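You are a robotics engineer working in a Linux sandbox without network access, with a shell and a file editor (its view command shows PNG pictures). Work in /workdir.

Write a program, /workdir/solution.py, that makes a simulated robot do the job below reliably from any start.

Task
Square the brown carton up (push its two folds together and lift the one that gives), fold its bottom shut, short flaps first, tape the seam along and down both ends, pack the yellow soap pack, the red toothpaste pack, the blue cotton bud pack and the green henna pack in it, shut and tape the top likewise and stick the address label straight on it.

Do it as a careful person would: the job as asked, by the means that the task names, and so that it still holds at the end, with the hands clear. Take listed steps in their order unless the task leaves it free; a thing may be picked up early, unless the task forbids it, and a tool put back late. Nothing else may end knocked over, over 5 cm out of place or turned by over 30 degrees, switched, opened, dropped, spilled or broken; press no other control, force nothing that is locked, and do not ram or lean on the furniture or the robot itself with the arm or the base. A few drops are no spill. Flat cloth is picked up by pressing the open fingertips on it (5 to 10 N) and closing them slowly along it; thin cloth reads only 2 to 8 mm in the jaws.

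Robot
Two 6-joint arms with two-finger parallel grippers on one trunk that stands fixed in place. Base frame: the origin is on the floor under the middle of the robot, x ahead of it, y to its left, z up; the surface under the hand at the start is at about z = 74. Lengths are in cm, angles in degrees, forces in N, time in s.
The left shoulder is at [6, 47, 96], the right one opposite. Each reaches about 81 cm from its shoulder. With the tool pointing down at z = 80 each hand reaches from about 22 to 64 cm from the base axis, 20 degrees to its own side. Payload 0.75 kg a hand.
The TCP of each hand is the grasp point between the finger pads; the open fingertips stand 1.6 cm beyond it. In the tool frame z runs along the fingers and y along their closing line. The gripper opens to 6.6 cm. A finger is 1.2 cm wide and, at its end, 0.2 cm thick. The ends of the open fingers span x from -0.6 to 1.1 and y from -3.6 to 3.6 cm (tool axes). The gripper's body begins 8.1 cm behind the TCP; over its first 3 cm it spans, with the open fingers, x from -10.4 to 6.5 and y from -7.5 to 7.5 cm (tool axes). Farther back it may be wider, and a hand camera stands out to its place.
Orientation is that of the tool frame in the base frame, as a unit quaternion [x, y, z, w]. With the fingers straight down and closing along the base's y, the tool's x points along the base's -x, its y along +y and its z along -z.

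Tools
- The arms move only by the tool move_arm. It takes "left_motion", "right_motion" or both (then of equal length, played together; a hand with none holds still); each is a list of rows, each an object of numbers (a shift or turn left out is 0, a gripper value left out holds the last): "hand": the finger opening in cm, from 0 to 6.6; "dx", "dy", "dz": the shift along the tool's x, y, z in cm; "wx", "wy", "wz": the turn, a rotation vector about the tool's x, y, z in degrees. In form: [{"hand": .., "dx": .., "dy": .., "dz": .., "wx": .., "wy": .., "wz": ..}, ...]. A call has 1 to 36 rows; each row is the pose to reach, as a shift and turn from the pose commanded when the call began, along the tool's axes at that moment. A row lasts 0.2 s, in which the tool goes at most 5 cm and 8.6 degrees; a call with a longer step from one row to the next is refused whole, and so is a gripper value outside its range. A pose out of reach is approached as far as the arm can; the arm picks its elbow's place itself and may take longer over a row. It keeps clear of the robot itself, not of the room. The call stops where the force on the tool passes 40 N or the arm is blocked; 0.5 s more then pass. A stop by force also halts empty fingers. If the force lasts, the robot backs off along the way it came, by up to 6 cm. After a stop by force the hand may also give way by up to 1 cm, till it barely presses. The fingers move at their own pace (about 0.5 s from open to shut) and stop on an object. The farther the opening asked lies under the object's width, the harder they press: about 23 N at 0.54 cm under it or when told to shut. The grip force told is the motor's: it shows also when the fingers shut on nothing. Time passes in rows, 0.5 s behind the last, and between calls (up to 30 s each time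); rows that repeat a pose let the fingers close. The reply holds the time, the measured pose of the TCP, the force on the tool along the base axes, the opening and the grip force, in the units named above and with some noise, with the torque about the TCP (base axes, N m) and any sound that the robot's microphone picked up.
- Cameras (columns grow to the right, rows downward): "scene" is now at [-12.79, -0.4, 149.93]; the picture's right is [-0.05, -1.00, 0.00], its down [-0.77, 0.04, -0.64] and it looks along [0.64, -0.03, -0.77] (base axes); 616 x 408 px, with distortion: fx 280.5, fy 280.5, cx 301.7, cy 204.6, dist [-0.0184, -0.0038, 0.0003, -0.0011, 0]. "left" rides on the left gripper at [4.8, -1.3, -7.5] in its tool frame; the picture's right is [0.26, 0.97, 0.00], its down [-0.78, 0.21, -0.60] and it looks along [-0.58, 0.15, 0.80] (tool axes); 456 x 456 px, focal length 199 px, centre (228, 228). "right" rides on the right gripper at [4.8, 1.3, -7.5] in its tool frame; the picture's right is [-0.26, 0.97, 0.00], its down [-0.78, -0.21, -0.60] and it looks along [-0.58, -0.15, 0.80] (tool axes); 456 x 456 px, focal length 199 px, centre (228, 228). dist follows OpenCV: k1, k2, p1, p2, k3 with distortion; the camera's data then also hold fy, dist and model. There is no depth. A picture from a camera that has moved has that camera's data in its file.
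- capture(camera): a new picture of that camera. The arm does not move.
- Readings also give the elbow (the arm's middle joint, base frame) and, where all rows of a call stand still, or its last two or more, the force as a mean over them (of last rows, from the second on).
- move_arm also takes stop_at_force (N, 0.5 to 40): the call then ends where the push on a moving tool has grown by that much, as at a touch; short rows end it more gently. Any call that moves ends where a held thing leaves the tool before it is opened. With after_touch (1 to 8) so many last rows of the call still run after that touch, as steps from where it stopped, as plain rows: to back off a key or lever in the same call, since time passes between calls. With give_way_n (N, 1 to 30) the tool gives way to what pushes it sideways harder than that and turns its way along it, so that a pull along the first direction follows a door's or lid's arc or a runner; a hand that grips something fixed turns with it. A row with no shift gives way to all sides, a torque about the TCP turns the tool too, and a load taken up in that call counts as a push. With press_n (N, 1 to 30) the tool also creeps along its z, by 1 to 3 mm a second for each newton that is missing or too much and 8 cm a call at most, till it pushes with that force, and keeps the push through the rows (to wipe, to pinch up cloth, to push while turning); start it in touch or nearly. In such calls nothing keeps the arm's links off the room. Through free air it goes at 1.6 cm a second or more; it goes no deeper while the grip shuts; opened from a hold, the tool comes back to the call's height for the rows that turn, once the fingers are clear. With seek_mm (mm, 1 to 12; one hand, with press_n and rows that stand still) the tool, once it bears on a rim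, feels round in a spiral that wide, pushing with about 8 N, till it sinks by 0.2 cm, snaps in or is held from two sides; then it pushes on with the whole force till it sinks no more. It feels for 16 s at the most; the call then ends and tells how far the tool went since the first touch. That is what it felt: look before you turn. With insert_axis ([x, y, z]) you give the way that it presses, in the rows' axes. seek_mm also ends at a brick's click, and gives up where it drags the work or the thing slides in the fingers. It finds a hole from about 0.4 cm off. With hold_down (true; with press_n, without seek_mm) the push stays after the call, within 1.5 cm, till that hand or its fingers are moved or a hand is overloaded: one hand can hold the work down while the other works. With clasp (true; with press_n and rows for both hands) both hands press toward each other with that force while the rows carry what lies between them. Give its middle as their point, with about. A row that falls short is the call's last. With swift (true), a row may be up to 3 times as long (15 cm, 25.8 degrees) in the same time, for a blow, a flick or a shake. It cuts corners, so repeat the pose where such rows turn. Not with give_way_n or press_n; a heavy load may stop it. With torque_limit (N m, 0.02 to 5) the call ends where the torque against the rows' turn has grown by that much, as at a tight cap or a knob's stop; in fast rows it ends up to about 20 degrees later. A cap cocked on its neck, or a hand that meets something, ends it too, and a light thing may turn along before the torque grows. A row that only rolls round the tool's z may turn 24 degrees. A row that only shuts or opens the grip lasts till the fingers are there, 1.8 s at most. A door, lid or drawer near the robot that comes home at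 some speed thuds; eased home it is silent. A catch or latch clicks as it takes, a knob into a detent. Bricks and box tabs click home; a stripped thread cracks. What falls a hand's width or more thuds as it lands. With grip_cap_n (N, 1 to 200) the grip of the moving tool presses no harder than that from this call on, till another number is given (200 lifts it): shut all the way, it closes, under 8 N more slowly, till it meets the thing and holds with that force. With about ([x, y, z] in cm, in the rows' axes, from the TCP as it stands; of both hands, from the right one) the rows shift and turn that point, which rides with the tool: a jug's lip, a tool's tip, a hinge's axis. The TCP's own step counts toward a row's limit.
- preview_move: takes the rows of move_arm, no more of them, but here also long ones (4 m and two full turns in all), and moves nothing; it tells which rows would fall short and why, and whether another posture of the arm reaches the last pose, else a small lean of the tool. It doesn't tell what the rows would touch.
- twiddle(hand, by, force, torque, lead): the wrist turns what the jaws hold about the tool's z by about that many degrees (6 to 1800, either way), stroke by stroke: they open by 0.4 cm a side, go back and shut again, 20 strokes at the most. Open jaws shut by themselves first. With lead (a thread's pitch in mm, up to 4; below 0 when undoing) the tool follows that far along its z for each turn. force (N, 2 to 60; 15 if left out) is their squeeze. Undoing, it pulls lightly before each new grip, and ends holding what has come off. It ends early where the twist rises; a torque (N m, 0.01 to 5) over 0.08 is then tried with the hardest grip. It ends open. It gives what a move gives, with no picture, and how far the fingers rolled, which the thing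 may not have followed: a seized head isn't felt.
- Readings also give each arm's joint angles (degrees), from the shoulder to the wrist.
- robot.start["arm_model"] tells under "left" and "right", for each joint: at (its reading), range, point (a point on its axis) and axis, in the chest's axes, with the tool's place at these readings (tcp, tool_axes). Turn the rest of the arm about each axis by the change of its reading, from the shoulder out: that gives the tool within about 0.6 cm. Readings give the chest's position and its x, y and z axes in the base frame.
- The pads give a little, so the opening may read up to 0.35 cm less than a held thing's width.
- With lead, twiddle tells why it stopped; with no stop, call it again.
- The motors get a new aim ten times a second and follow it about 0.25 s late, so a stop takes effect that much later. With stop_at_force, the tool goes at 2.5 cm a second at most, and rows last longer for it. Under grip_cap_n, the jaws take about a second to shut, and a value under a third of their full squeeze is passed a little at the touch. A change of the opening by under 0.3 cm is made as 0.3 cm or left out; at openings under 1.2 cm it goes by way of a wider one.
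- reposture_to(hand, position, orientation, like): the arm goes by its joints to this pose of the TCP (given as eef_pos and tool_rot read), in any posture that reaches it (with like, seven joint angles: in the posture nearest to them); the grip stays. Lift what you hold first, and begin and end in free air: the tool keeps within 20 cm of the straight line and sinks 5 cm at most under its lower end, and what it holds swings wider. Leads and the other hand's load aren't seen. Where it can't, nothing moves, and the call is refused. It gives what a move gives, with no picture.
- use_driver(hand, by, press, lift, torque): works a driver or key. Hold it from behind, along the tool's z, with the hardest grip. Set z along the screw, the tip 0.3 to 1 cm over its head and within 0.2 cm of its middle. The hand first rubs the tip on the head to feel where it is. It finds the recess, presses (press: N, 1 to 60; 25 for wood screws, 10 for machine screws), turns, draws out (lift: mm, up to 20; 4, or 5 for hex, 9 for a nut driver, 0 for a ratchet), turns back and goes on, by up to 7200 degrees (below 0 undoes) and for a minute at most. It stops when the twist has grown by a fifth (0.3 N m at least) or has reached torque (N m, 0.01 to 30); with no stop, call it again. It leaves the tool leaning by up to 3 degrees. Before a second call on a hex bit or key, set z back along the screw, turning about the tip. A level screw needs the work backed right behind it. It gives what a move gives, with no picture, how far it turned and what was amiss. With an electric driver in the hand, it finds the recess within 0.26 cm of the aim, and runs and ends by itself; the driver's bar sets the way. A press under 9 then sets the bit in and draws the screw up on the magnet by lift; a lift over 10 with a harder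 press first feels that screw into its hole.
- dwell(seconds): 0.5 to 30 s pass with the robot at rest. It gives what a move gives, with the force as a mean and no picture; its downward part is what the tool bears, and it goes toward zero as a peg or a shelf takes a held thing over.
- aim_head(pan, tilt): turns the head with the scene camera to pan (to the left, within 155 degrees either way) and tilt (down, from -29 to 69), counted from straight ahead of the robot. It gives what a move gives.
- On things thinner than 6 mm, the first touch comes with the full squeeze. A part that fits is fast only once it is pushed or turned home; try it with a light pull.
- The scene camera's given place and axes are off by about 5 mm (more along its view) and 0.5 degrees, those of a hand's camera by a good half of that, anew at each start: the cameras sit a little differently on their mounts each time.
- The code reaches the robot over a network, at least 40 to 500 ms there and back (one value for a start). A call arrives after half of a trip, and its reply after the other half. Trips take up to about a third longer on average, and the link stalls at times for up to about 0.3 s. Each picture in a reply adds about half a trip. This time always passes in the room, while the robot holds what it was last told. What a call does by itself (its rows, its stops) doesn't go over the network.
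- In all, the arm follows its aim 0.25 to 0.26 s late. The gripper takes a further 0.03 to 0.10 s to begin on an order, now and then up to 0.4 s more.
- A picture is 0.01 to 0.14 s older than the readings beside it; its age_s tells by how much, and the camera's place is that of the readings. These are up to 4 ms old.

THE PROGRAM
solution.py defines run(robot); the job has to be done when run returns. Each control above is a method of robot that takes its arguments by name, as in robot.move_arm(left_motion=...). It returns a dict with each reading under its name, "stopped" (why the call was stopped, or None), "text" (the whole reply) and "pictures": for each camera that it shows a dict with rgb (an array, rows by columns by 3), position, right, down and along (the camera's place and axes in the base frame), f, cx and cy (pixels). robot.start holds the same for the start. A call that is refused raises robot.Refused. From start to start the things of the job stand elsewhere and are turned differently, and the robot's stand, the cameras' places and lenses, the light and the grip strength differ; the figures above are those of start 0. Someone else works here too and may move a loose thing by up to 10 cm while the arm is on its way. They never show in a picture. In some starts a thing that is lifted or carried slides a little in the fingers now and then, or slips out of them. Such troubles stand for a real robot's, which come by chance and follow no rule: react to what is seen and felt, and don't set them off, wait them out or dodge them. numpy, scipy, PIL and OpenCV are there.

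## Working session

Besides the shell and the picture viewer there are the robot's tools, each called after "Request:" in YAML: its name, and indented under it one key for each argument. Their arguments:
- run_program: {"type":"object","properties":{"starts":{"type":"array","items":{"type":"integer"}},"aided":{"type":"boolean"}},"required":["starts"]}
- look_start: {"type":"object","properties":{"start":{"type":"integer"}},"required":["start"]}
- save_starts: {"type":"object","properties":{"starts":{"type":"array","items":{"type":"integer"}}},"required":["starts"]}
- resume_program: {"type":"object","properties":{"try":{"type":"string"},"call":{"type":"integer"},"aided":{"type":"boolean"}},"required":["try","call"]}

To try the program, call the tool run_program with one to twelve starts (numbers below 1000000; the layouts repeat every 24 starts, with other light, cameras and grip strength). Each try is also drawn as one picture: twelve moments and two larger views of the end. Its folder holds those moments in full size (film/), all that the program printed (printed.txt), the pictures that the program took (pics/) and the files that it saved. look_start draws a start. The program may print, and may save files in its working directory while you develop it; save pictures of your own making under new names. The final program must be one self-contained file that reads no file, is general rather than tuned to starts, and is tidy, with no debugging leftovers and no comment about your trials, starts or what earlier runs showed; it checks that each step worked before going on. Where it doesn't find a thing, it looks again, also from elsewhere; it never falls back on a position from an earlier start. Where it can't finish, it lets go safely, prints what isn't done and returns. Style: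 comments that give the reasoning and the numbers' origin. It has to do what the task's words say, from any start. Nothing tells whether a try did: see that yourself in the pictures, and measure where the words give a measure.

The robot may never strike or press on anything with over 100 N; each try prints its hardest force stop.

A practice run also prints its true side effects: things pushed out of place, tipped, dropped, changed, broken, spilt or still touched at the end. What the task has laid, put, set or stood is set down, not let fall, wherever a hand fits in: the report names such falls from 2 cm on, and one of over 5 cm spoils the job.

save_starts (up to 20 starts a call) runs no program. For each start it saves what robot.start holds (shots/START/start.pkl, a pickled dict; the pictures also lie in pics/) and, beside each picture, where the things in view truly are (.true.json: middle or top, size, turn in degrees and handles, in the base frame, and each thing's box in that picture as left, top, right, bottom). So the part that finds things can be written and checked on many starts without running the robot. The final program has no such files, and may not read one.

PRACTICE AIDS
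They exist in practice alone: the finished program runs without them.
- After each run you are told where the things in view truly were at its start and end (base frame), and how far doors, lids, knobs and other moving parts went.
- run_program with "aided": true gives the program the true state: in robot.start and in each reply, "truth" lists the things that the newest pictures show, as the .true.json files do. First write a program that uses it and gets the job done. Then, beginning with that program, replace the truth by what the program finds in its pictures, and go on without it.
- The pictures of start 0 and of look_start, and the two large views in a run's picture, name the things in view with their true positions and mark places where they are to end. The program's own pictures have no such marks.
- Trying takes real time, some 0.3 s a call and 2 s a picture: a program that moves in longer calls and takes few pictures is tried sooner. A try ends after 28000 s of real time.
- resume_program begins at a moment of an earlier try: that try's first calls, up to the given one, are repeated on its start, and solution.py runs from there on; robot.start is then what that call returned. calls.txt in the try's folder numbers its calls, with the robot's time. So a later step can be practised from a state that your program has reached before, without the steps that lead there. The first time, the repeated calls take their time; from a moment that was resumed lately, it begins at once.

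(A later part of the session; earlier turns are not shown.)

```bash
cd /workdir; cat src/core.py src/dbg.py
```

```text
import math
import numpy as np
import cv2
from scipy.spatial.transform import Rotation as Rot
from scipy.optimize import least_squares

UP = np.array([0.0, 0.0, 1.0])
SHOULDER = {"left": np.array([6.0, 47.0, 96.0]), "right": np.array([6.0, -47.0, 96.0])}
SIDE = {"left": 1.0, "right": -1.0}


def vec(*a):
    return np.array(a, float)


def unit(v):
    v = np.asarray(v, float)
    return v / np.linalg.norm(v)


def turn(axis, deg):
    return Rot.from_rotvec(unit(axis) * math.radians(deg)).as_matrix()


def heading(deg):
    return vec(math.cos(math.radians(deg)), math.sin(math.radians(deg)), 0)


def frame_zy(z, y):
    """Tool axes with the fingers along z and their closing line as near y as can be."""
    z = unit(z)
    y = unit(np.asarray(y, float) - z * np.dot(y, z))
    return np.column_stack([np.cross(y, z), y, z])


def aim(azimuth, dip, roll=0.0):
    """Tool axes: fingers toward the azimuth, dip degrees under the level, closing level at roll 0
    (the hand's camera is then under the fingers)."""
    h = heading(azimuth)
    z = h * math.cos(math.radians(dip)) - UP * math.sin(math.radians(dip))
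    return frame_zy(z, np.cross(UP, h)) @ turn([0, 0, 1], roll)


def angle_between(Ra, Rb):
    return math.degrees(Rot.from_matrix(Ra.T @ Rb).magnitude())


# Link lengths and joint ranges as in robot.start["arm_model"]; the wrist's three axes meet.
UPPER, FORE, HAND, CRANK = 30.58, 30.0, 20.0, 11.23
JOINT_LO = vec(-175, -104, 2, -175, -105, -175)
JOINT_HI = vec(175, 70, 178, 175, 126, 175)


def arm_postures(side, p, R):
    """Joint angles (wrist plain, wrist flipped) that give the pose, and the reach to spare in cm."""
    w = p - HAND * R[:, 2] - SHOULDER[side]
    az = math.degrees(math.atan2(w[1], w[0]))
    d = np.linalg.norm(w)
    spare = UPPER + FORE - d
    d = min(d, UPPER + FORE - 1e-6)
    bend = math.degrees(math.acos(np.clip((d * d - UPPER ** 2 - FORE ** 2) / (2 * UPPER * FORE), -1, 1)))
    lead = math.degrees(math.atan2(FORE * math.sin(math.radians(bend)), UPPER + FORE * math.cos(math.radians(bend))))
    q2 = math.degrees(math.atan2(math.hypot(w[0], w[1]), w[2])) - lead - CRANK
    q3 = bend + CRANK
    M = aim(az, q2 + q3 - 90).T @ R
    a, b, c = Rot.from_matrix(M).as_euler("ZYZ", degrees=True)
    wrap = lambda x: (x + 180) % 360 - 180
    s = -SIDE[side]
    return [vec(s * az, q2, q3, s * wrap(a + k), sign * b, s * wrap(c + k)) for k, sign in ((0, 1), (180, -1))], spare


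def posture(side, p, R, near=None, margin=0.0):
    """The joint angles for a pose that lie nearest to the given ones, within the joints' ranges."""
    both, spare = arm_postures(side, p, R)
    fit = [q for q in both if (q > JOINT_LO + margin).all() and (q < JOINT_HI - margin).all()]
    if spare < min(margin, 0) or not fit:
        raise OutOfReach(f"the {side} hand can't reach {np.round(p)}")
    return fit[0] if near is None else min(fit, key=lambda q: np.abs(q - near).sum())


def leeway(side, poses):
    """For the wrist plain and flipped: the joint angles at the first pose, and how many degrees the
    joints keep from their stops on the way through all."""
    q = np.array([arm_postures(side, w[0], w[1])[0] for w in poses])
    q = np.unwrap(q, period=360, axis=0)
    return [(q[0, k], np.minimum(q[:, k] - JOINT_LO, JOINT_HI - q[:, k]).min()) for k in (0, 1)]


def posture_for(side, poses, near):
    """The nearest posture at the first pose, unless the other leaves clearly more room for the rest."""
    posture(side, *poses[0][:2])
    return min(leeway(side, poses), key=lambda w: np.abs(w[0] - near).sum() + 100 * max(0, 12 - w[1]))[0]


class OutOfReach(Exception):
    pass


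class Arms:
    """Turns paths in the base frame into move_arm rows, and keeps track of the commanded poses."""

    def __init__(self, robot):
        self.robot = robot
        self.last = robot.start
        self.cmd = {s: self.pose(s) for s in SIDE}
        self.grip = {s: self.last[s + "_opening"] for s in SIDE}

    def pose(self, side):
        return vec(*self.last[side + "_eef_pos"]), Rot.from_quat(self.last[side + "_tool_rot"]).as_matrix()

    def joints(self, side):
        return np.delete(vec(*self.last[side + "_joint angles"]), 2)

    def force(self, side):
        return vec(*self.last[side + "_force"])

    def opening(self, side):
        return self.last[side + "_opening"]

    def play(self, paths, **options):
        """paths: {side: [(p, R, opening), ...]}, one entry a row. Returns why it stopped, or None."""
        n = max(len(v) for v in paths.values())
        for first in range(0, n, 36):
            motions, ends = {}, {}
            for side, path in paths.items():
                path = (path + [path[-1]] * n)[first:min(n, first + 36)]
                p0, R0 = self.cmd[side]
                rows = []
                for p, R, g in path:
                    d = R0.T @ (p - p0)
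                    w = Rot.from_matrix(R0.T @ R).as_rotvec(degrees=True)
                    row = dict(zip(("dx", "dy", "dz", "wx", "wy", "wz"), map(float, (*d, *w))))
                    if g is not None:
                        row["hand"] = self.grip[side] = float(g)
                    rows.append(row)
                motions[side + "_motion"] = rows
                ends[side] = path[-1][:2]
            self.last = self.robot.move_arm(**motions, **options)
            why = self.last["stopped"] or next((k for k in self.last if "out of reach" in k), None)
            if why:
                for side in paths:
                    self.cmd[side] = self.pose(side)
                return why
            self.cmd.update(ends)
        return None

    def travel(self, then={}, **goals):
        """Through free air by the joints, so that the wrist never has to spin round a straight line.
        then: the poses that are to follow; the wrist arrives in the posture that can go through them."""
        ways = {}
        for side, goal in goals.items():
            q0 = posture(side, *self.cmd[side], near=self.joints(side), margin=-10)
            way = []
            goal = goal if isinstance(goal, list) else [goal]
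            for k, (p, R, *g) in enumerate(goal):
                q1 = posture_for(side, [(vec(*p), R)] + (then.get(side, []) if k == len(goal) - 1 else []), q0)
                fine = [arm_chain(side, q0 + (q1 - q0) * k)[:2] for k in np.linspace(0, 1, 21)]
                n = max(max(np.linalg.norm(a[0] - b[0]) / 4.0, angle_between(a[1], b[1]) / 8.0)
                        for a, b in zip(fine, fine[1:])) * 20
                n = max(1, math.ceil(max(n, np.abs(q1 - q0).max() / 12)))
                way += [(q0 + (q1 - q0) * i / n, g[0] if g else None) for i in range(1, n + 1)]
                q0 = q1
            ways[side] = way
        rows = lambda side, way: [(*arm_chain(side, q)[:2], g) for q, g in way]
        straight = lambda step: abs(step[0][4]) < 14
        if not any(straight(step) for way in ways.values() for step in way):
            return self.play({side: rows(side, way) for side, way in ways.items()})
        # Rows can't lead through a straight wrist, where two of its axes fall together.
        for side, way in ways.items():
            while way:
                n = next((i for i, step in enumerate(way) if straight(step)), len(way))
                why = self.play({side: rows(side, way[:n])}) if n else None
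                if why:
                    return why
                if n < len(way):
                    n = next((i for i in range(n, len(way)) if not straight(way[i]) or i > n + 5), len(way) - 1)
                    self.repost(side, way[n][0])
                way = way[n + 1:]
        return None

    def repost(self, side, q):
        p, R, _ = arm_chain(side, q)
        self.last = self.robot.reposture_to(hand=side, position=p.tolist(), like=np.insert(q, 2, 0).tolist(),
                                            orientation=Rot.from_matrix(R).as_quat().tolist())
        self.cmd[side] = (p, R)

    def go(self, step=3.0, swing=7.5, hold=0, options={}, **goals):
        """Straight moves through the waypoints (p, R[, opening]) of each hand, in step with each other."""
        goals = {s: (g if isinstance(g, list) else [g]) for s, g in goals.items()}
        paths = {s: [] for s in goals}
        at = {s: self.cmd[s] for s in goals}
        for k in range(max(len(g) for g in goals.values())):
            leg = {s: g[min(k, len(g) - 1)] for s, g in goals.items()}
            leg = {s: (at[s][0] if w[0] is None else vec(*w[0]), at[s][1] if w[1] is None else w[1],
                       w[2] if len(w) > 2 else None) for s, w in leg.items()}
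            n = max(max(np.linalg.norm(w[0] - at[s][0]) / step, angle_between(at[s][1], w[1]) / swing)
                    for s, w in leg.items())
            n = max(1, math.ceil(n))
            for s, (p, R, g) in leg.items():
                p0, R0 = at[s]
                w = Rot.from_matrix(R0.T @ R).as_rotvec()
                paths[s] += [(p0 + (p - p0) * i / n, R0 @ Rot.from_rotvec(w * i / n).as_matrix(), g)
                             for i in range(1, n + 1)]
                at[s] = (p, R)
        for s in paths:
            paths[s] += [paths[s][-1]] * hold
        return self.play(paths, **options)

    def picture(self, camera):
        return self.robot.capture(camera=camera)["pictures"][camera]


def arm_chain(side, q):
    """The TCP's pose at these joint angles, and each joint's (point, axis)."""
    s = -SIDE[side]
    az = s * q[0]
    h, across = heading(az), heading(az + 90)
    lean = math.radians(q[1] + CRANK)
    elbow = SHOULDER[side] + UPPER * (h * math.sin(lean) + UP * math.cos(lean))
    R3 = aim(az, q[1] + q[2] - 90)
    wrist = elbow + FORE * R3[:, 2]
    R4 = R3 @ turn([0, 0, 1], s * q[3])
    R = R4 @ turn([0, 1, 0], q[4]) @ turn([0, 0, 1], s * q[5])
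    joints = [(SHOULDER[side], s * UP), (SHOULDER[side], across), (elbow, across),
              (wrist, s * R3[:, 2]), (wrist, R4[:, 1]), (wrist, s * R[:, 2])]
    return wrist + HAND * R[:, 2], R, joints


def jacobian(side, q):
    """TCP shift (cm) and turn (rad) for a radian of each joint."""
    p, _, joints = arm_chain(side, q)
    return np.array([np.r_[np.cross(a, p - o), a] for o, a in joints]).T

np.set_printoptions(precision=1, suppress=True, linewidth=200)
def show(A, tag='', sides=('left','right')):
    o=f"{tag} t={A.last.get('t')} stop={A.last.get('stopped')}"
    for s in sides:
        p,R=A.pose(s)
        o+=f" | {s[0]} p={p} e={p-A.cmd[s][0]} a={angle_between(R,A.cmd[s][1]):.1f} F={A.force(s)} o={A.opening(s)}"
    print(o)
def truth(A,name):
    for t in A.last.get('truth',[]):
        if t['name']==name: return t
def angles(r):
    return ' '.join(f"{''.join(w[0] for w in t['name'].split()[2:])}={t['now']:.0f}" for t in sorted(r.get('truth',[]),key=lambda t:t['name']) if 'now' in t)
def sd(t): return math.sin(math.radians(t))
def cd(t): return math.cos(math.radians(t))
def tip(p,R): return p-1.6*R[:,2]
def TT(A): return {t['name']:t for t in A.last['truth']}
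def wall(A):
    t=TT(A); o=''
    for n in ('left wall','right wall','back wall'):
        if 'brown carton '+n in t: x=t['brown carton '+n]; o+=f" {n[0]}w={x['now']} @{x['centre']}"
    return o
import pickle
class Log:
    """wraps the robot and logs all replies"""
    def __init__(s,robot): s.r=robot; s.start=robot.start; s.Refused=robot.Refused; s.log=[]; s.A=None
    def __getattr__(s,n):
        f=getattr(s.r,n)
        def g(**k):
            before=dict(s.A.cmd) if s.A else None
            r=f(**k)
            e={a:b for a,b in r.items() if a not in('pictures','text')}
            e['call']=n; e['args']=k; e['cmd0']=before; e['n']=len(s.log)+1
            if n=='capture': e['pic']=r['pictures'][k['camera']]
            s.log.append(e); s.lastr=r
            return r
        return g
    def save(s): pickle.dump(s.log,open('log.pkl','wb'))
def run(robot):
    L=Log(robot); A=Arms(L); L.A=A
    if 'RESUME' in globals():
        A.cmd={s:(np.array(p),np.array(R)) for s,(p,R) in RESUME.items()}; open('base.txt','w').write(str(BASE))
    try: exp(A,L)
    finally: L.save()
def settle(A,tol=0.1,n=4,**goal):
    for i in range(n):
        g={}
        for s,p in goal.items():
            e=p-A.pose(s)[0]
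            if np.linalg.norm(e)>tol: g[s]=(A.cmd[s][0]+e,A.cmd[s][1])
        if not g: break
        A.go(**g)
STIFF=vec(50,260,230,60,150,10)
def pushing(side,p,R,F,near=None):
    q=arm_postures(side,p,R)[0]; q=q[0] if near is None else min(q,key=lambda x:np.abs(x-near).sum())
    return arm_chain(side,q+np.degrees(jacobian(side,q)[:3].T@vec(*F)/100/STIFF))[:2]
def carton_uv(robot):
    r=robot.capture(camera='scene'); tr={t['name']:t for t in r['truth']}
    c=tr['brown carton left wall']; v=-vec(*c['axis']); u=np.cross(v,UP); az=math.degrees(math.atan2(u[1],u[0]))
    a=vec(*c['pivot'])-15*u; a[2]=74
    return a,u,v,az
def view(side,target,az,dip,dist,roll=0):
    """tool pose that has target at dist from the camera, in the clear part of the picture"""
    R=aim(az,dip,roll); off=vec(4.8,-1.3*SIDE[side],-7.5); d=unit(vec(-0.3,0.08*SIDE[side],0.95))
    return vec(*target)-R@(off+dist*d),R
def gunT(t):
    return vec(*t['centre']),turn(UP,t['yaw'])
def names(r): return sorted(t['name'] for t in r['truth'])

def obst(robot,*boxes):
    if type(robot.r).__name__=='Fake': robot.r.boxes=[b for b in robot.r.boxes if not b[0].startswith('_')]+list(boxes)
```

```bash
cd /workdir; cat exp/lib.py exp/gunlib.py
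```

```text
def at(point,R,off=(0,0,1.6)): return vec(*point)-R@vec(*off)
def push(A,side,point,R,F,off=(0,0,1.6),g=None):
    p=at(point,R,off); q=posture(side,p,R,near=A.joints(side),margin=-10); J=jacobian(side,q); F=vec(*F)
    tau=(J[:3].T@F+J[3:].T@np.cross(R@vec(*off),F))/100
    return (*arm_chain(side,q+np.degrees(tau/STIFF))[:2],g)
def where(A,side,off=(0,0,1.6)):
    p,R=A.pose(side); return p+R@vec(*off)
def lean(h,dip): return h*cd(dip)-UP*sd(dip)
def W(A):
    t=TT(A)
    for n in ('left wall','right wall','back wall'):
        if 'brown carton '+n in t:
            x=t['brown carton '+n]['now']; return x if n[0]=='l' else (180-x if n[0]=='b' else x)
def slide(A,robot,mid,az1):
    a,u,v,az=carton_uv(robot); m=a+18.5*u; mid=vec(*mid,74)
    def poses(m,az,dz,F):
        u=heading(az); RL=aim(az,80); RR=aim(az+180,80)
        return dict(left=push(A,'left',m-11*u+(0.7+dz)*UP,RL,-F*UP,g=5),right=push(A,'right',m+11*u+(1.1+dz)*UP,RR,-F*UP,g=5))
    A.travel(**poses(m,az,6,0)); A.go(step=1.5,**poses(m,az,0,6))
    p0={s:where(A,s) for s in SIDE}
    A.go(step=1,swing=3,**poses(mid,az1,0,6))
    want={s:mid+turn(UP,az1-az)@(p0[s]-m) for s in SIDE}
    for i in range(2):
        e={s:(want[s]-where(A,s))*vec(1,1,0) for s in SIDE}
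        A.go(**{s:(A.cmd[s][0]+e[s],None) for s in SIDE})
    A.go(step=1,**poses(mid,az1,8,0))
def square(A,robot):
    a,u,v,az=carton_uv(robot); c=a+37*u
    RLf=lambda d:frame_zy(lean(u,d),-u-UP); RRf=lambda d:frame_zy(lean(-u,d),-u+UP)
    RL=RLf(61); RR=RRf(76)
    A.travel(left=(at(a-1.3*u+5*UP,RL),RL,0),right=(at(c+1.4*u+5*UP,RR),RR,0))
    A.go(left=(at(a-1.3*u-0.4*UP,RL),RL),right=(at(c+1.4*u-0.4*UP,RR),RR))
    tl=where(A,'left'); tr=where(A,'right'); print(a,tl,tr)
    tr=tr-2.5*u
    A.go(step=0.6,left=[push(A,'left',tl,RL,F*u-8*UP) for F in (0,12)],right=[push(A,'right',tr,RR,-F*u+up*UP) for F,up in ((3,0),(15,8))])
    tl=where(A,'left'); tr=where(A,'right')
    for th,F,dl,dr,sh in ((6,15,61,76,0),(10,14,61,74,0),(16,9,61,72,0),(25,6,61,70,0),(40,4,61,70,0),(60,3,61,70,4),(75,3,54,70,8),(90,3,46,70,8),(97,3,45,70,8)):
        RL=RLf(dl); RR=RRf(dr)
        c=tr+15*((cd(th)-1)*u+(sd(th)-sd(2))*UP)+sh*u-min(max(th-25,0)/35,1)*1.5*UP
        s=A.go(step=1,swing=5,left=push(A,'left',tl+sh*u+(0.6*UP if sh else 0),RL,max(F-3,0)*u-(6 if sh==0 else 0)*UP+(5*u if sh else 0)),right=push(A,'right',c,RR,-F*u+(10 if th<45 else 5 if th<70 else -2)*UP))
        print(th,s,where(A,'left')-tl-sh*u,where(A,'right')-c,W(A))
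        if s: break
    A.picture('scene')
    A.go(step=1,right=(A.cmd['right'][0]+10*u+3*UP,RR),left=(A.cmd['left'][0]-3*u+3*UP,RL)); print(wall(A))
def carton_state(A,robot):
    """centre, axes (u,v,n), theta from truth"""
    r=robot.capture(camera='scene'); T={t['name'][13:]:t for t in r['truth'] if t['name'].startswith('brown carton ')}
    P=[];Q=[]
    th=next((180-T[n]['now'] if n[0]=='b' else T[n]['now']) for n in ('left wall','right wall','back wall','x') if n in T or n=='x')
    w=vec(cd(th),0,sd(th)); U=vec(1,0,0); V=vec(0,1,0)
    for n,t in T.items():
        k=n.split()
        if k[-1]!='flap': continue
        m={'left':-11*U,'right':11*U,'front':-7.5*w,'back':7.5*w}[k[0]]; e=(4.8 if k[0] in('front','back') else 4.42)*(1 if k[1]=='top' else -1)
        out={'left':vec(-sd(th),0,cd(th)),'right':vec(sd(th),0,-cd(th)),'front':vec(0,0,-1),'back':vec(0,0,1)}[k[0]]
        ax=np.cross(V*np.sign(e),-out)
        p=m+e*V+0.175*out
        P+=[p+5*ax,p-5*ax]; Q+=[vec(*t['pivot'])+5*vec(*t['axis']),vec(*t['pivot'])-5*vec(*t['axis'])]
    P=np.array(P);Q=np.array(Q); R,res=Rot.align_vectors(Q-Q.mean(0),P-P.mean(0)); R=R.as_matrix()
    c=Q.mean(0)-R@P.mean(0); print('carton',c,'u',R[:,0].round(2).tolist(),'v',R[:,1].round(2).tolist(),th,f'res {res:.1f}',angles(r))
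    return c,R,th
def pinch_pose(c,M,th,side,s=6.5,psi=35,depth=1.5):
    u,v,n=M.T; w=cd(th)*u+sd(th)*n; z=cd(psi)*v-sd(psi)*w; x=-cd(psi)*w-sd(psi)*v
    return c-SIDE[side]*11.2*u+(s-7.5)*w-(11.6-depth)*v, np.c_[x,np.cross(z,x),z]
def st(A):
    t=TT(A); c=t.get('brown carton',{}); return f"th={W(A)} c={c.get('centre')} yaw={c.get('yaw')} tilt={c.get('tilt')}"
def vgroove(C,u,th,dip,g):
    R=frame_zy(lean(-u,dip),-u+UP); m=max(th,dip); s=g*cd(dip)/sd(m)
    L=C-s*(cd(m)*u+sd(m)*UP)
    return L+g/2*(-sd(dip)*u+cd(dip)*UP),R
from scipy.spatial.transform import Slerp
def blend(R0,R1,k): return R0@Rot.from_rotvec(k*Rot.from_matrix(R0.T@R1).as_rotvec()).as_matrix()
TIP=(0.25,0,1.6)
def upright(s,down):
    u=heading(s); v=-UP if down else UP
    return np.c_[u,v,np.cross(u,v)]
def both(way): return {k:[w[k] for w in way] for k in way[0]}
def stand_up(A,robot,c0,M0,c1,s):
    M1=upright(s,True); az0=azim(M0[:,0])
    def hands(c,M,k,F,gap=0):
        u,v,n=M.T
        RL=np.c_[v,n,u]@turn([0,1,0],20*k); RR=aim(azim(-u),30)
        return dict(left=push(A,'left',c-(11.8+gap)*u+2*n,RL,F*u,TIP,6.6),right=push(A,'right',c+(11.8+gap)*u+2*n,RR,-F*u,TIP,0))
    way=[]
    for k in np.linspace(0,1,10):
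        M=turn(UP,(s-az0)*k)@M0@turn([1,0,0],-90*k)
        c=c0+(c1-c0)*k; c[2]=74+7.85*cd(90*k)+12.3*sd(90*k)+4
        way.append(hands(c,M,k,8))
    g=hands(c0,M0,0,0,2.2)
    A.travel(then=both(way),**{k:[(p+8*UP,R,o)] for k,(p,R,o) in g.items()})
    A.go(**g)
    A.go(step=1,**hands(c0,M0,0,8)); print(rel(A),st(A))
    A.go(step=1.5,swing=5,**both(way)); print(rel(A),st(A))
    A.go(step=0.7,**hands(c1,M1,1,8)); print(rel(A),st(A))
    A.go(step=1,**hands(c1,M1,1,0,3)); print(rel(A),st(A))
    A.go(**{k:(A.cmd[k][0]+10*UP-SIDE[k]*4*M1[:,0],None) for k in SIDE})
def short_flaps(A,robot,c,u,c1,s1):
    def hands(c,u,out,h,g):
        o={}
        for k in SIDE:
            R=frame_zy(-UP,-u)
            o[k]=(at(c-SIDE[k]*(11.2+out)*u+(4.42+h)*UP-1.2*R[:,0],R),R,g)
        return o
    s0=azim(u); yaw=[hands(c+(c1-c)*k,heading(s0+(s1-s0)*k),0,-2.2,0.6) for k in np.linspace(0,1,8)]
    A.travel(then=both(yaw),**hands(c,u,7,6,6.6))
    A.go(step=1,**both([hands(c,u,o,h,6.6) for o,h in ((5.5,5),(2,4.6),(0,3),(-0.3,0.5),(0,-2.2))])); print(angles(A.last),st(A))
    A.go(hold=1,**hands(c,u,0,-2.2,0.6)); print(angles(A.last),st(A),A.opening('left'),A.opening('right'))
    A.go(step=1.5,swing=5,**both(yaw)); print(angles(A.last),st(A))
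    u=heading(s1)
    A.go(step=1.5,**both([hands(c1,u,0,h,g) for h,g in ((-2.2,2),(-2.2,4),(-2.2,6),(4,6))])); print(angles(A.last),st(A))
    A.go(**{k:[(A.cmd[k][0]+5.5*UP+vec(-1,SIDE[k]*2,0),None),(A.cmd[k][0]+6*UP+vec(0,SIDE[k]*17,0),None)] for k in SIDE})
def long_flaps(A,robot,c,u):
    n=np.cross(UP,u)
    def lg(phi,r,dip,F=1.5,gap=0): return dict(left=fold_pose(A,'left',c,-n,True,phi,r,dip,10,F,gap),right=fold_pose(A,'right',c,n,True,phi,r,dip,10,F,gap))
    way=[lg(*w) for w in ((0,5,30),(35,5,35),(70,4.5,40),(95,4.2,42,4),(100,4.2,42,6))]
    A.travel(then=both(way),**lg(0,7,30,0,7))
    A.go(**lg(0,5,30,0,2))
    for w in way: s=A.go(step=1,**w); print(s,angles(A.last),st(A))
    A.picture('scene')
    A.go(step=1,**both([lg(70,4.5,42,0),lg(45,5,40,0,1),lg(20,8,40,0,6)]))
def rel(A):
    T=TT(A); o=''
    for s in SIDE:
        p,R=A.pose(s); p=p+R@vec(*TIP); w=T.get(f'brown carton {s} wall'); f=T.get(f'brown carton {s} bottom flap')
        if w and f:
            v=-vec(*w['axis']); a=vec(*f['axis'])*SIDE[s]; N=np.cross(v,a); d=p-vec(*w['centre'])
            o+=f" {s[0]}:{vec(d@v,d@a,d@N)} yv={R[:,1]@v:.2f} yN={R[:,1]@N:.2f}"
    return o
def azim(v): return math.degrees(math.atan2(v[1],v[0]))
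def flap_point(c,I,long,phi,r):
    h=c-I*(7.5 if long else 11)+UP*(4.8 if long else 4.42)
    o=-I*cd(phi)+UP*sd(phi)
    return h+r*(UP*cd(phi)+I*sd(phi))+0.35*o,o
def fold_pose(A,side,c,I,long,phi,r,dip,daz,F=2,gap=0,roll=0):
    P,o=flap_point(c,I,long,phi,r); R=aim(azim(I)+daz,dip,roll)
    return push(A,side,P+(gap+0.85*abs(R[:,0]@o))*o,R,-F*o,TIP,0)

def hold_flaps(A,c,u,back=7.5,F=6):
    R=aim(azim(u),45); P=c-back*u+5.15*UP
    A.travel(left=(at(P+8*UP,R,TIP),R,6.6))
    A.go(step=1,left=[(at(P+3*UP,R,TIP),R,6.6),push(A,'left',P+0.5*UP,R,-F*UP,TIP,5.5)]); print('hold',angles(A.last),st(A))
def gun_grasp(A,robot,delta,gx,roll):
    A.travel(right=view('right',(42,-34,80.6),0,105,22)); r=robot.capture(camera='right'); g={t['name']:t for t in r['truth']}.get('red tape gun',dict(centre=[43.8,-34.2,77.7],yaw=0))
    c,G=gunT(g)
    R=aim(g['yaw'],delta,roll); p=c+G@vec(gx,-1.8,-0.3)
    A.travel(right=(p+12*UP,R,5)); A.go(right=(p-0.4*UP,R,5)); settle(A,0.15,3,right=p); show(A,sides=['right'])
    A.go(right=(None,None,0),hold=3); show(A,sides=['right']); print(A.joints('right'))
    A.go(step=1.5,right=(p+15*UP,R)); show(A,sides=['right']); A.picture('right'); print(TT(A).get('red tape gun'))
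def repost(A,side,p,R,q=None):
    if q is None: q=posture(side,p,R,near=A.joints(side))
    A.last=A.robot.reposture_to(hand=side,position=list(map(float,p)),orientation=list(map(float,Rot.from_matrix(R).as_quat())),like=list(map(float,np.insert(q,2,0))))
    A.cmd[side]=(vec(*p),R)
def body(A,robot):
    c,M,th=carton_state(A,robot); u=M[:,0]*vec(1,1,0); u=unit(u if u[0]>0 else -u); return c,u,np.cross(UP,u)
def flip(A,robot,c0,u0,c1,s1,way=1,F=10):
    s0=azim(u0)
    def hands(c,s,k,F,gap=0):
        u=heading(s); n=np.cross(UP,u)
        RR=turn(n,way*180*(k-1))@aim(s+90,28*(2*k-1)); RL=aim(s-90,38); c=c+1.0*turn(n,way*180*(k-1))@UP
        return dict(left=push(A,'left',c+(7.85+gap+0.4)*n,RL,-F*n,TIP,0),right=push(A,'right',c-(7.85+gap+0.4)*n,RR,F*n,TIP,6.6))
    path=[]
    for k in np.linspace(0,1,13):
        a=180*k; c=c0+(c1-c0)*k; c[2]=74+max(12.3*cd(a),-5.15*cd(a))+11.35*sd(a)+3
        path.append(hands(c,s0+(s1-s0)*k,k,F))
    g=hands(c0,s0,0,0,2.5)
    A.travel(then=both(path),**{k:[(p+6*UP,R,o)] for k,(p,R,o) in g.items()})
    A.go(**g)
    A.go(step=1,**hands(c0,s0,0,F)); print(st(A))
    A.go(step=2,swing=7,**both(path)); print(st(A),where(A,'left',TIP),where(A,'right',TIP))
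    A.go(step=0.7,**hands(c1,s1,1,F)); print(st(A))
    A.go(step=1,**hands(c1,s1,1,0,3)); print(st(A))
    n=heading(s1+90)
    A.go(**{k:(A.cmd[k][0]+14*UP+SIDE[k]*2*n,None) for k in SIDE})
def spread(A,robot,c,u,long,most):
    n=np.cross(UP,u); O={'left':n,'right':-n} if long else {'left':-u,'right':u}
    half,rim=(7.5,4.8) if long else (11,4.42)
    def hands(phi,r,gap,F=0):
        o={}
        for k,out in O.items():
            t=UP*cd(phi)+out*sd(phi); N=out*cd(phi)-UP*sd(phi); P=c+half*out+rim*UP+r*t-gap*N
            R=aim(azim(u)-SIDE[k]*90,68,90)
            o[k]=push(A,k,P,R,F*N,TIP,0)
        return o
    path=[hands(*w) for w in ((0,5,2.8),(0,5,1.5),(30,5,0.5),(55,5,0),(most,5,0,2))]
    A.travel(then=both(path),**hands(0,11,3))
    for w in path: A.go(step=1,**w); print(angles(A.last),st(A))
    A.go(step=1,**both([hands(most-30,6,1),hands(most-50,8,2),hands(15,13,1)])); print(angles(A.last),st(A))

def pack(A,robot,name,c,u,du,floor,lean=0):
    A.picture('scene'); A.last=robot.dwell(seconds=0.5); t=TT(A).get(name) or PK[name]
    P=vec(*t['centre']); L,Wd,Hh=t['size']; R=aim(t['yaw'],90); G=P+(Hh/2-0.5)*UP
    n=np.cross(UP,u); RC=turn(n,lean)@aim(azim(n),90); Q=c+du*u+(-4.42+floor+Hh-0.5)*UP
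    A.travel(left=(G+8*UP,R,6.6),then=dict(left=[(G,R),(Q,RC)])); A.go(left=(G+3*UP,R)); settle(A,0.2,2,left=G+3*UP)
    A.go(step=1,left=(A.cmd['left'][0]-3*UP,R)); A.go(hold=3,left=(None,None,0)); print(name[:6],A.pose('left')[0]-G,A.opening('left'))
    RH=turn(np.cross(UP,unit((Q-SHOULDER['left'])*vec(1,1,0))),-8)@RC
    A.go(left=[(vec(G[0],G[1],94),R),(vec(Q[0],Q[1],94),RH)])
    A.go(step=1.5,left=(vec(Q[0],Q[1],88),RC)); e=(Q-A.pose('left')[0])*vec(1,1,0)
    s=A.go(step=1,left=(Q+e,RC)); A.picture('left'); A.last=robot.dwell(seconds=0.5); z0=TT(A).get(name,{}).get('centre')
    print(' ',s,A.pose('left')[0]-Q,A.force('left'),st(A))
    A.go(hold=2,left=(None,None,Wd+0.9)); t=TT(A).get(name,{}); print(' ',z0,t.get('centre'),t.get('tilt'),angles(A.last))
    A.go(step=1.5,left=[(vec(*(Q+e)[:2],88),RC),(vec(Q[0],Q[1],94),RH)])
    A.go(left=(vec(36,22,96),None))
PK={'yellow soap pack':dict(centre=[35.4,22.1,76.4],size=[8.5,5.2,3.2],yaw=0),'red toothpaste pack':dict(centre=[37.6,30.8,76.4],size=[13.5,3.8,3.2],yaw=0),'blue cotton bud pack':dict(centre=[52.8,30.8,76.6],size=[8,5,3.6],yaw=0),'green henna pack':dict(centre=[50.3,21.8,76.5],size=[10,5,3.4],yaw=0)}
ROLLER=vec(14.2,-4.7,0)
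def gun_axes(daz,al):
    d=heading(daz); X=-cd(al)*d-sd(al)*UP; Y=-sd(al)*d+cd(al)*UP
    return np.c_[X,Y,np.cross(X,Y)]
def gun_tool(roller,daz,al,delta,gx,gz=-0.3):
    G=gun_axes(daz,al)
    return vec(*roller)+G@(vec(gx,-1.8,gz)-ROLLER), G@aim(0,delta)
def gun_true(A):
    g=TT(A).get('red tape gun')
    if not g: return None
    p,R=A.pose('right'); c=vec(*g['centre']); h=vec(*g['handles'][0])
    G=Rot.align_vectors([unit(c-h),-R[:,1]],[unit([9.4,1.7,0]),[0,1,0]],weights=[100,1])[0].as_matrix()
    return c+G@ROLLER,G
def gun_in_hand(A):
    r,G=gun_true(A); p,R=A.pose('right'); return R.T@(r-p),R.T@G
def tapes(A): return [t for t in A.last['truth'] if 'tape' in t['name'] and 'gun' not in t['name']]
def carry_gun(robot,off,H):
    if type(robot.r).__name__!='Fake': return
    P=[(3.6+5.3*cd(a),1+5.3*sd(a),z) for a in range(0,360,20) for z in (-2.9,2.9)]+[(x,y,z) for x in (-15,-11,-7) for y in (-2.9,-.7) for z in (-1.5,1.5)]+[(x,y,z) for x in (4,7,10,13,14.5) for y in (-5.6,-3,-0.7) for z in (-2.9,2.9)]
    robot.r.carry['right']=off+(np.array(P)-ROLLER)@H.T
```

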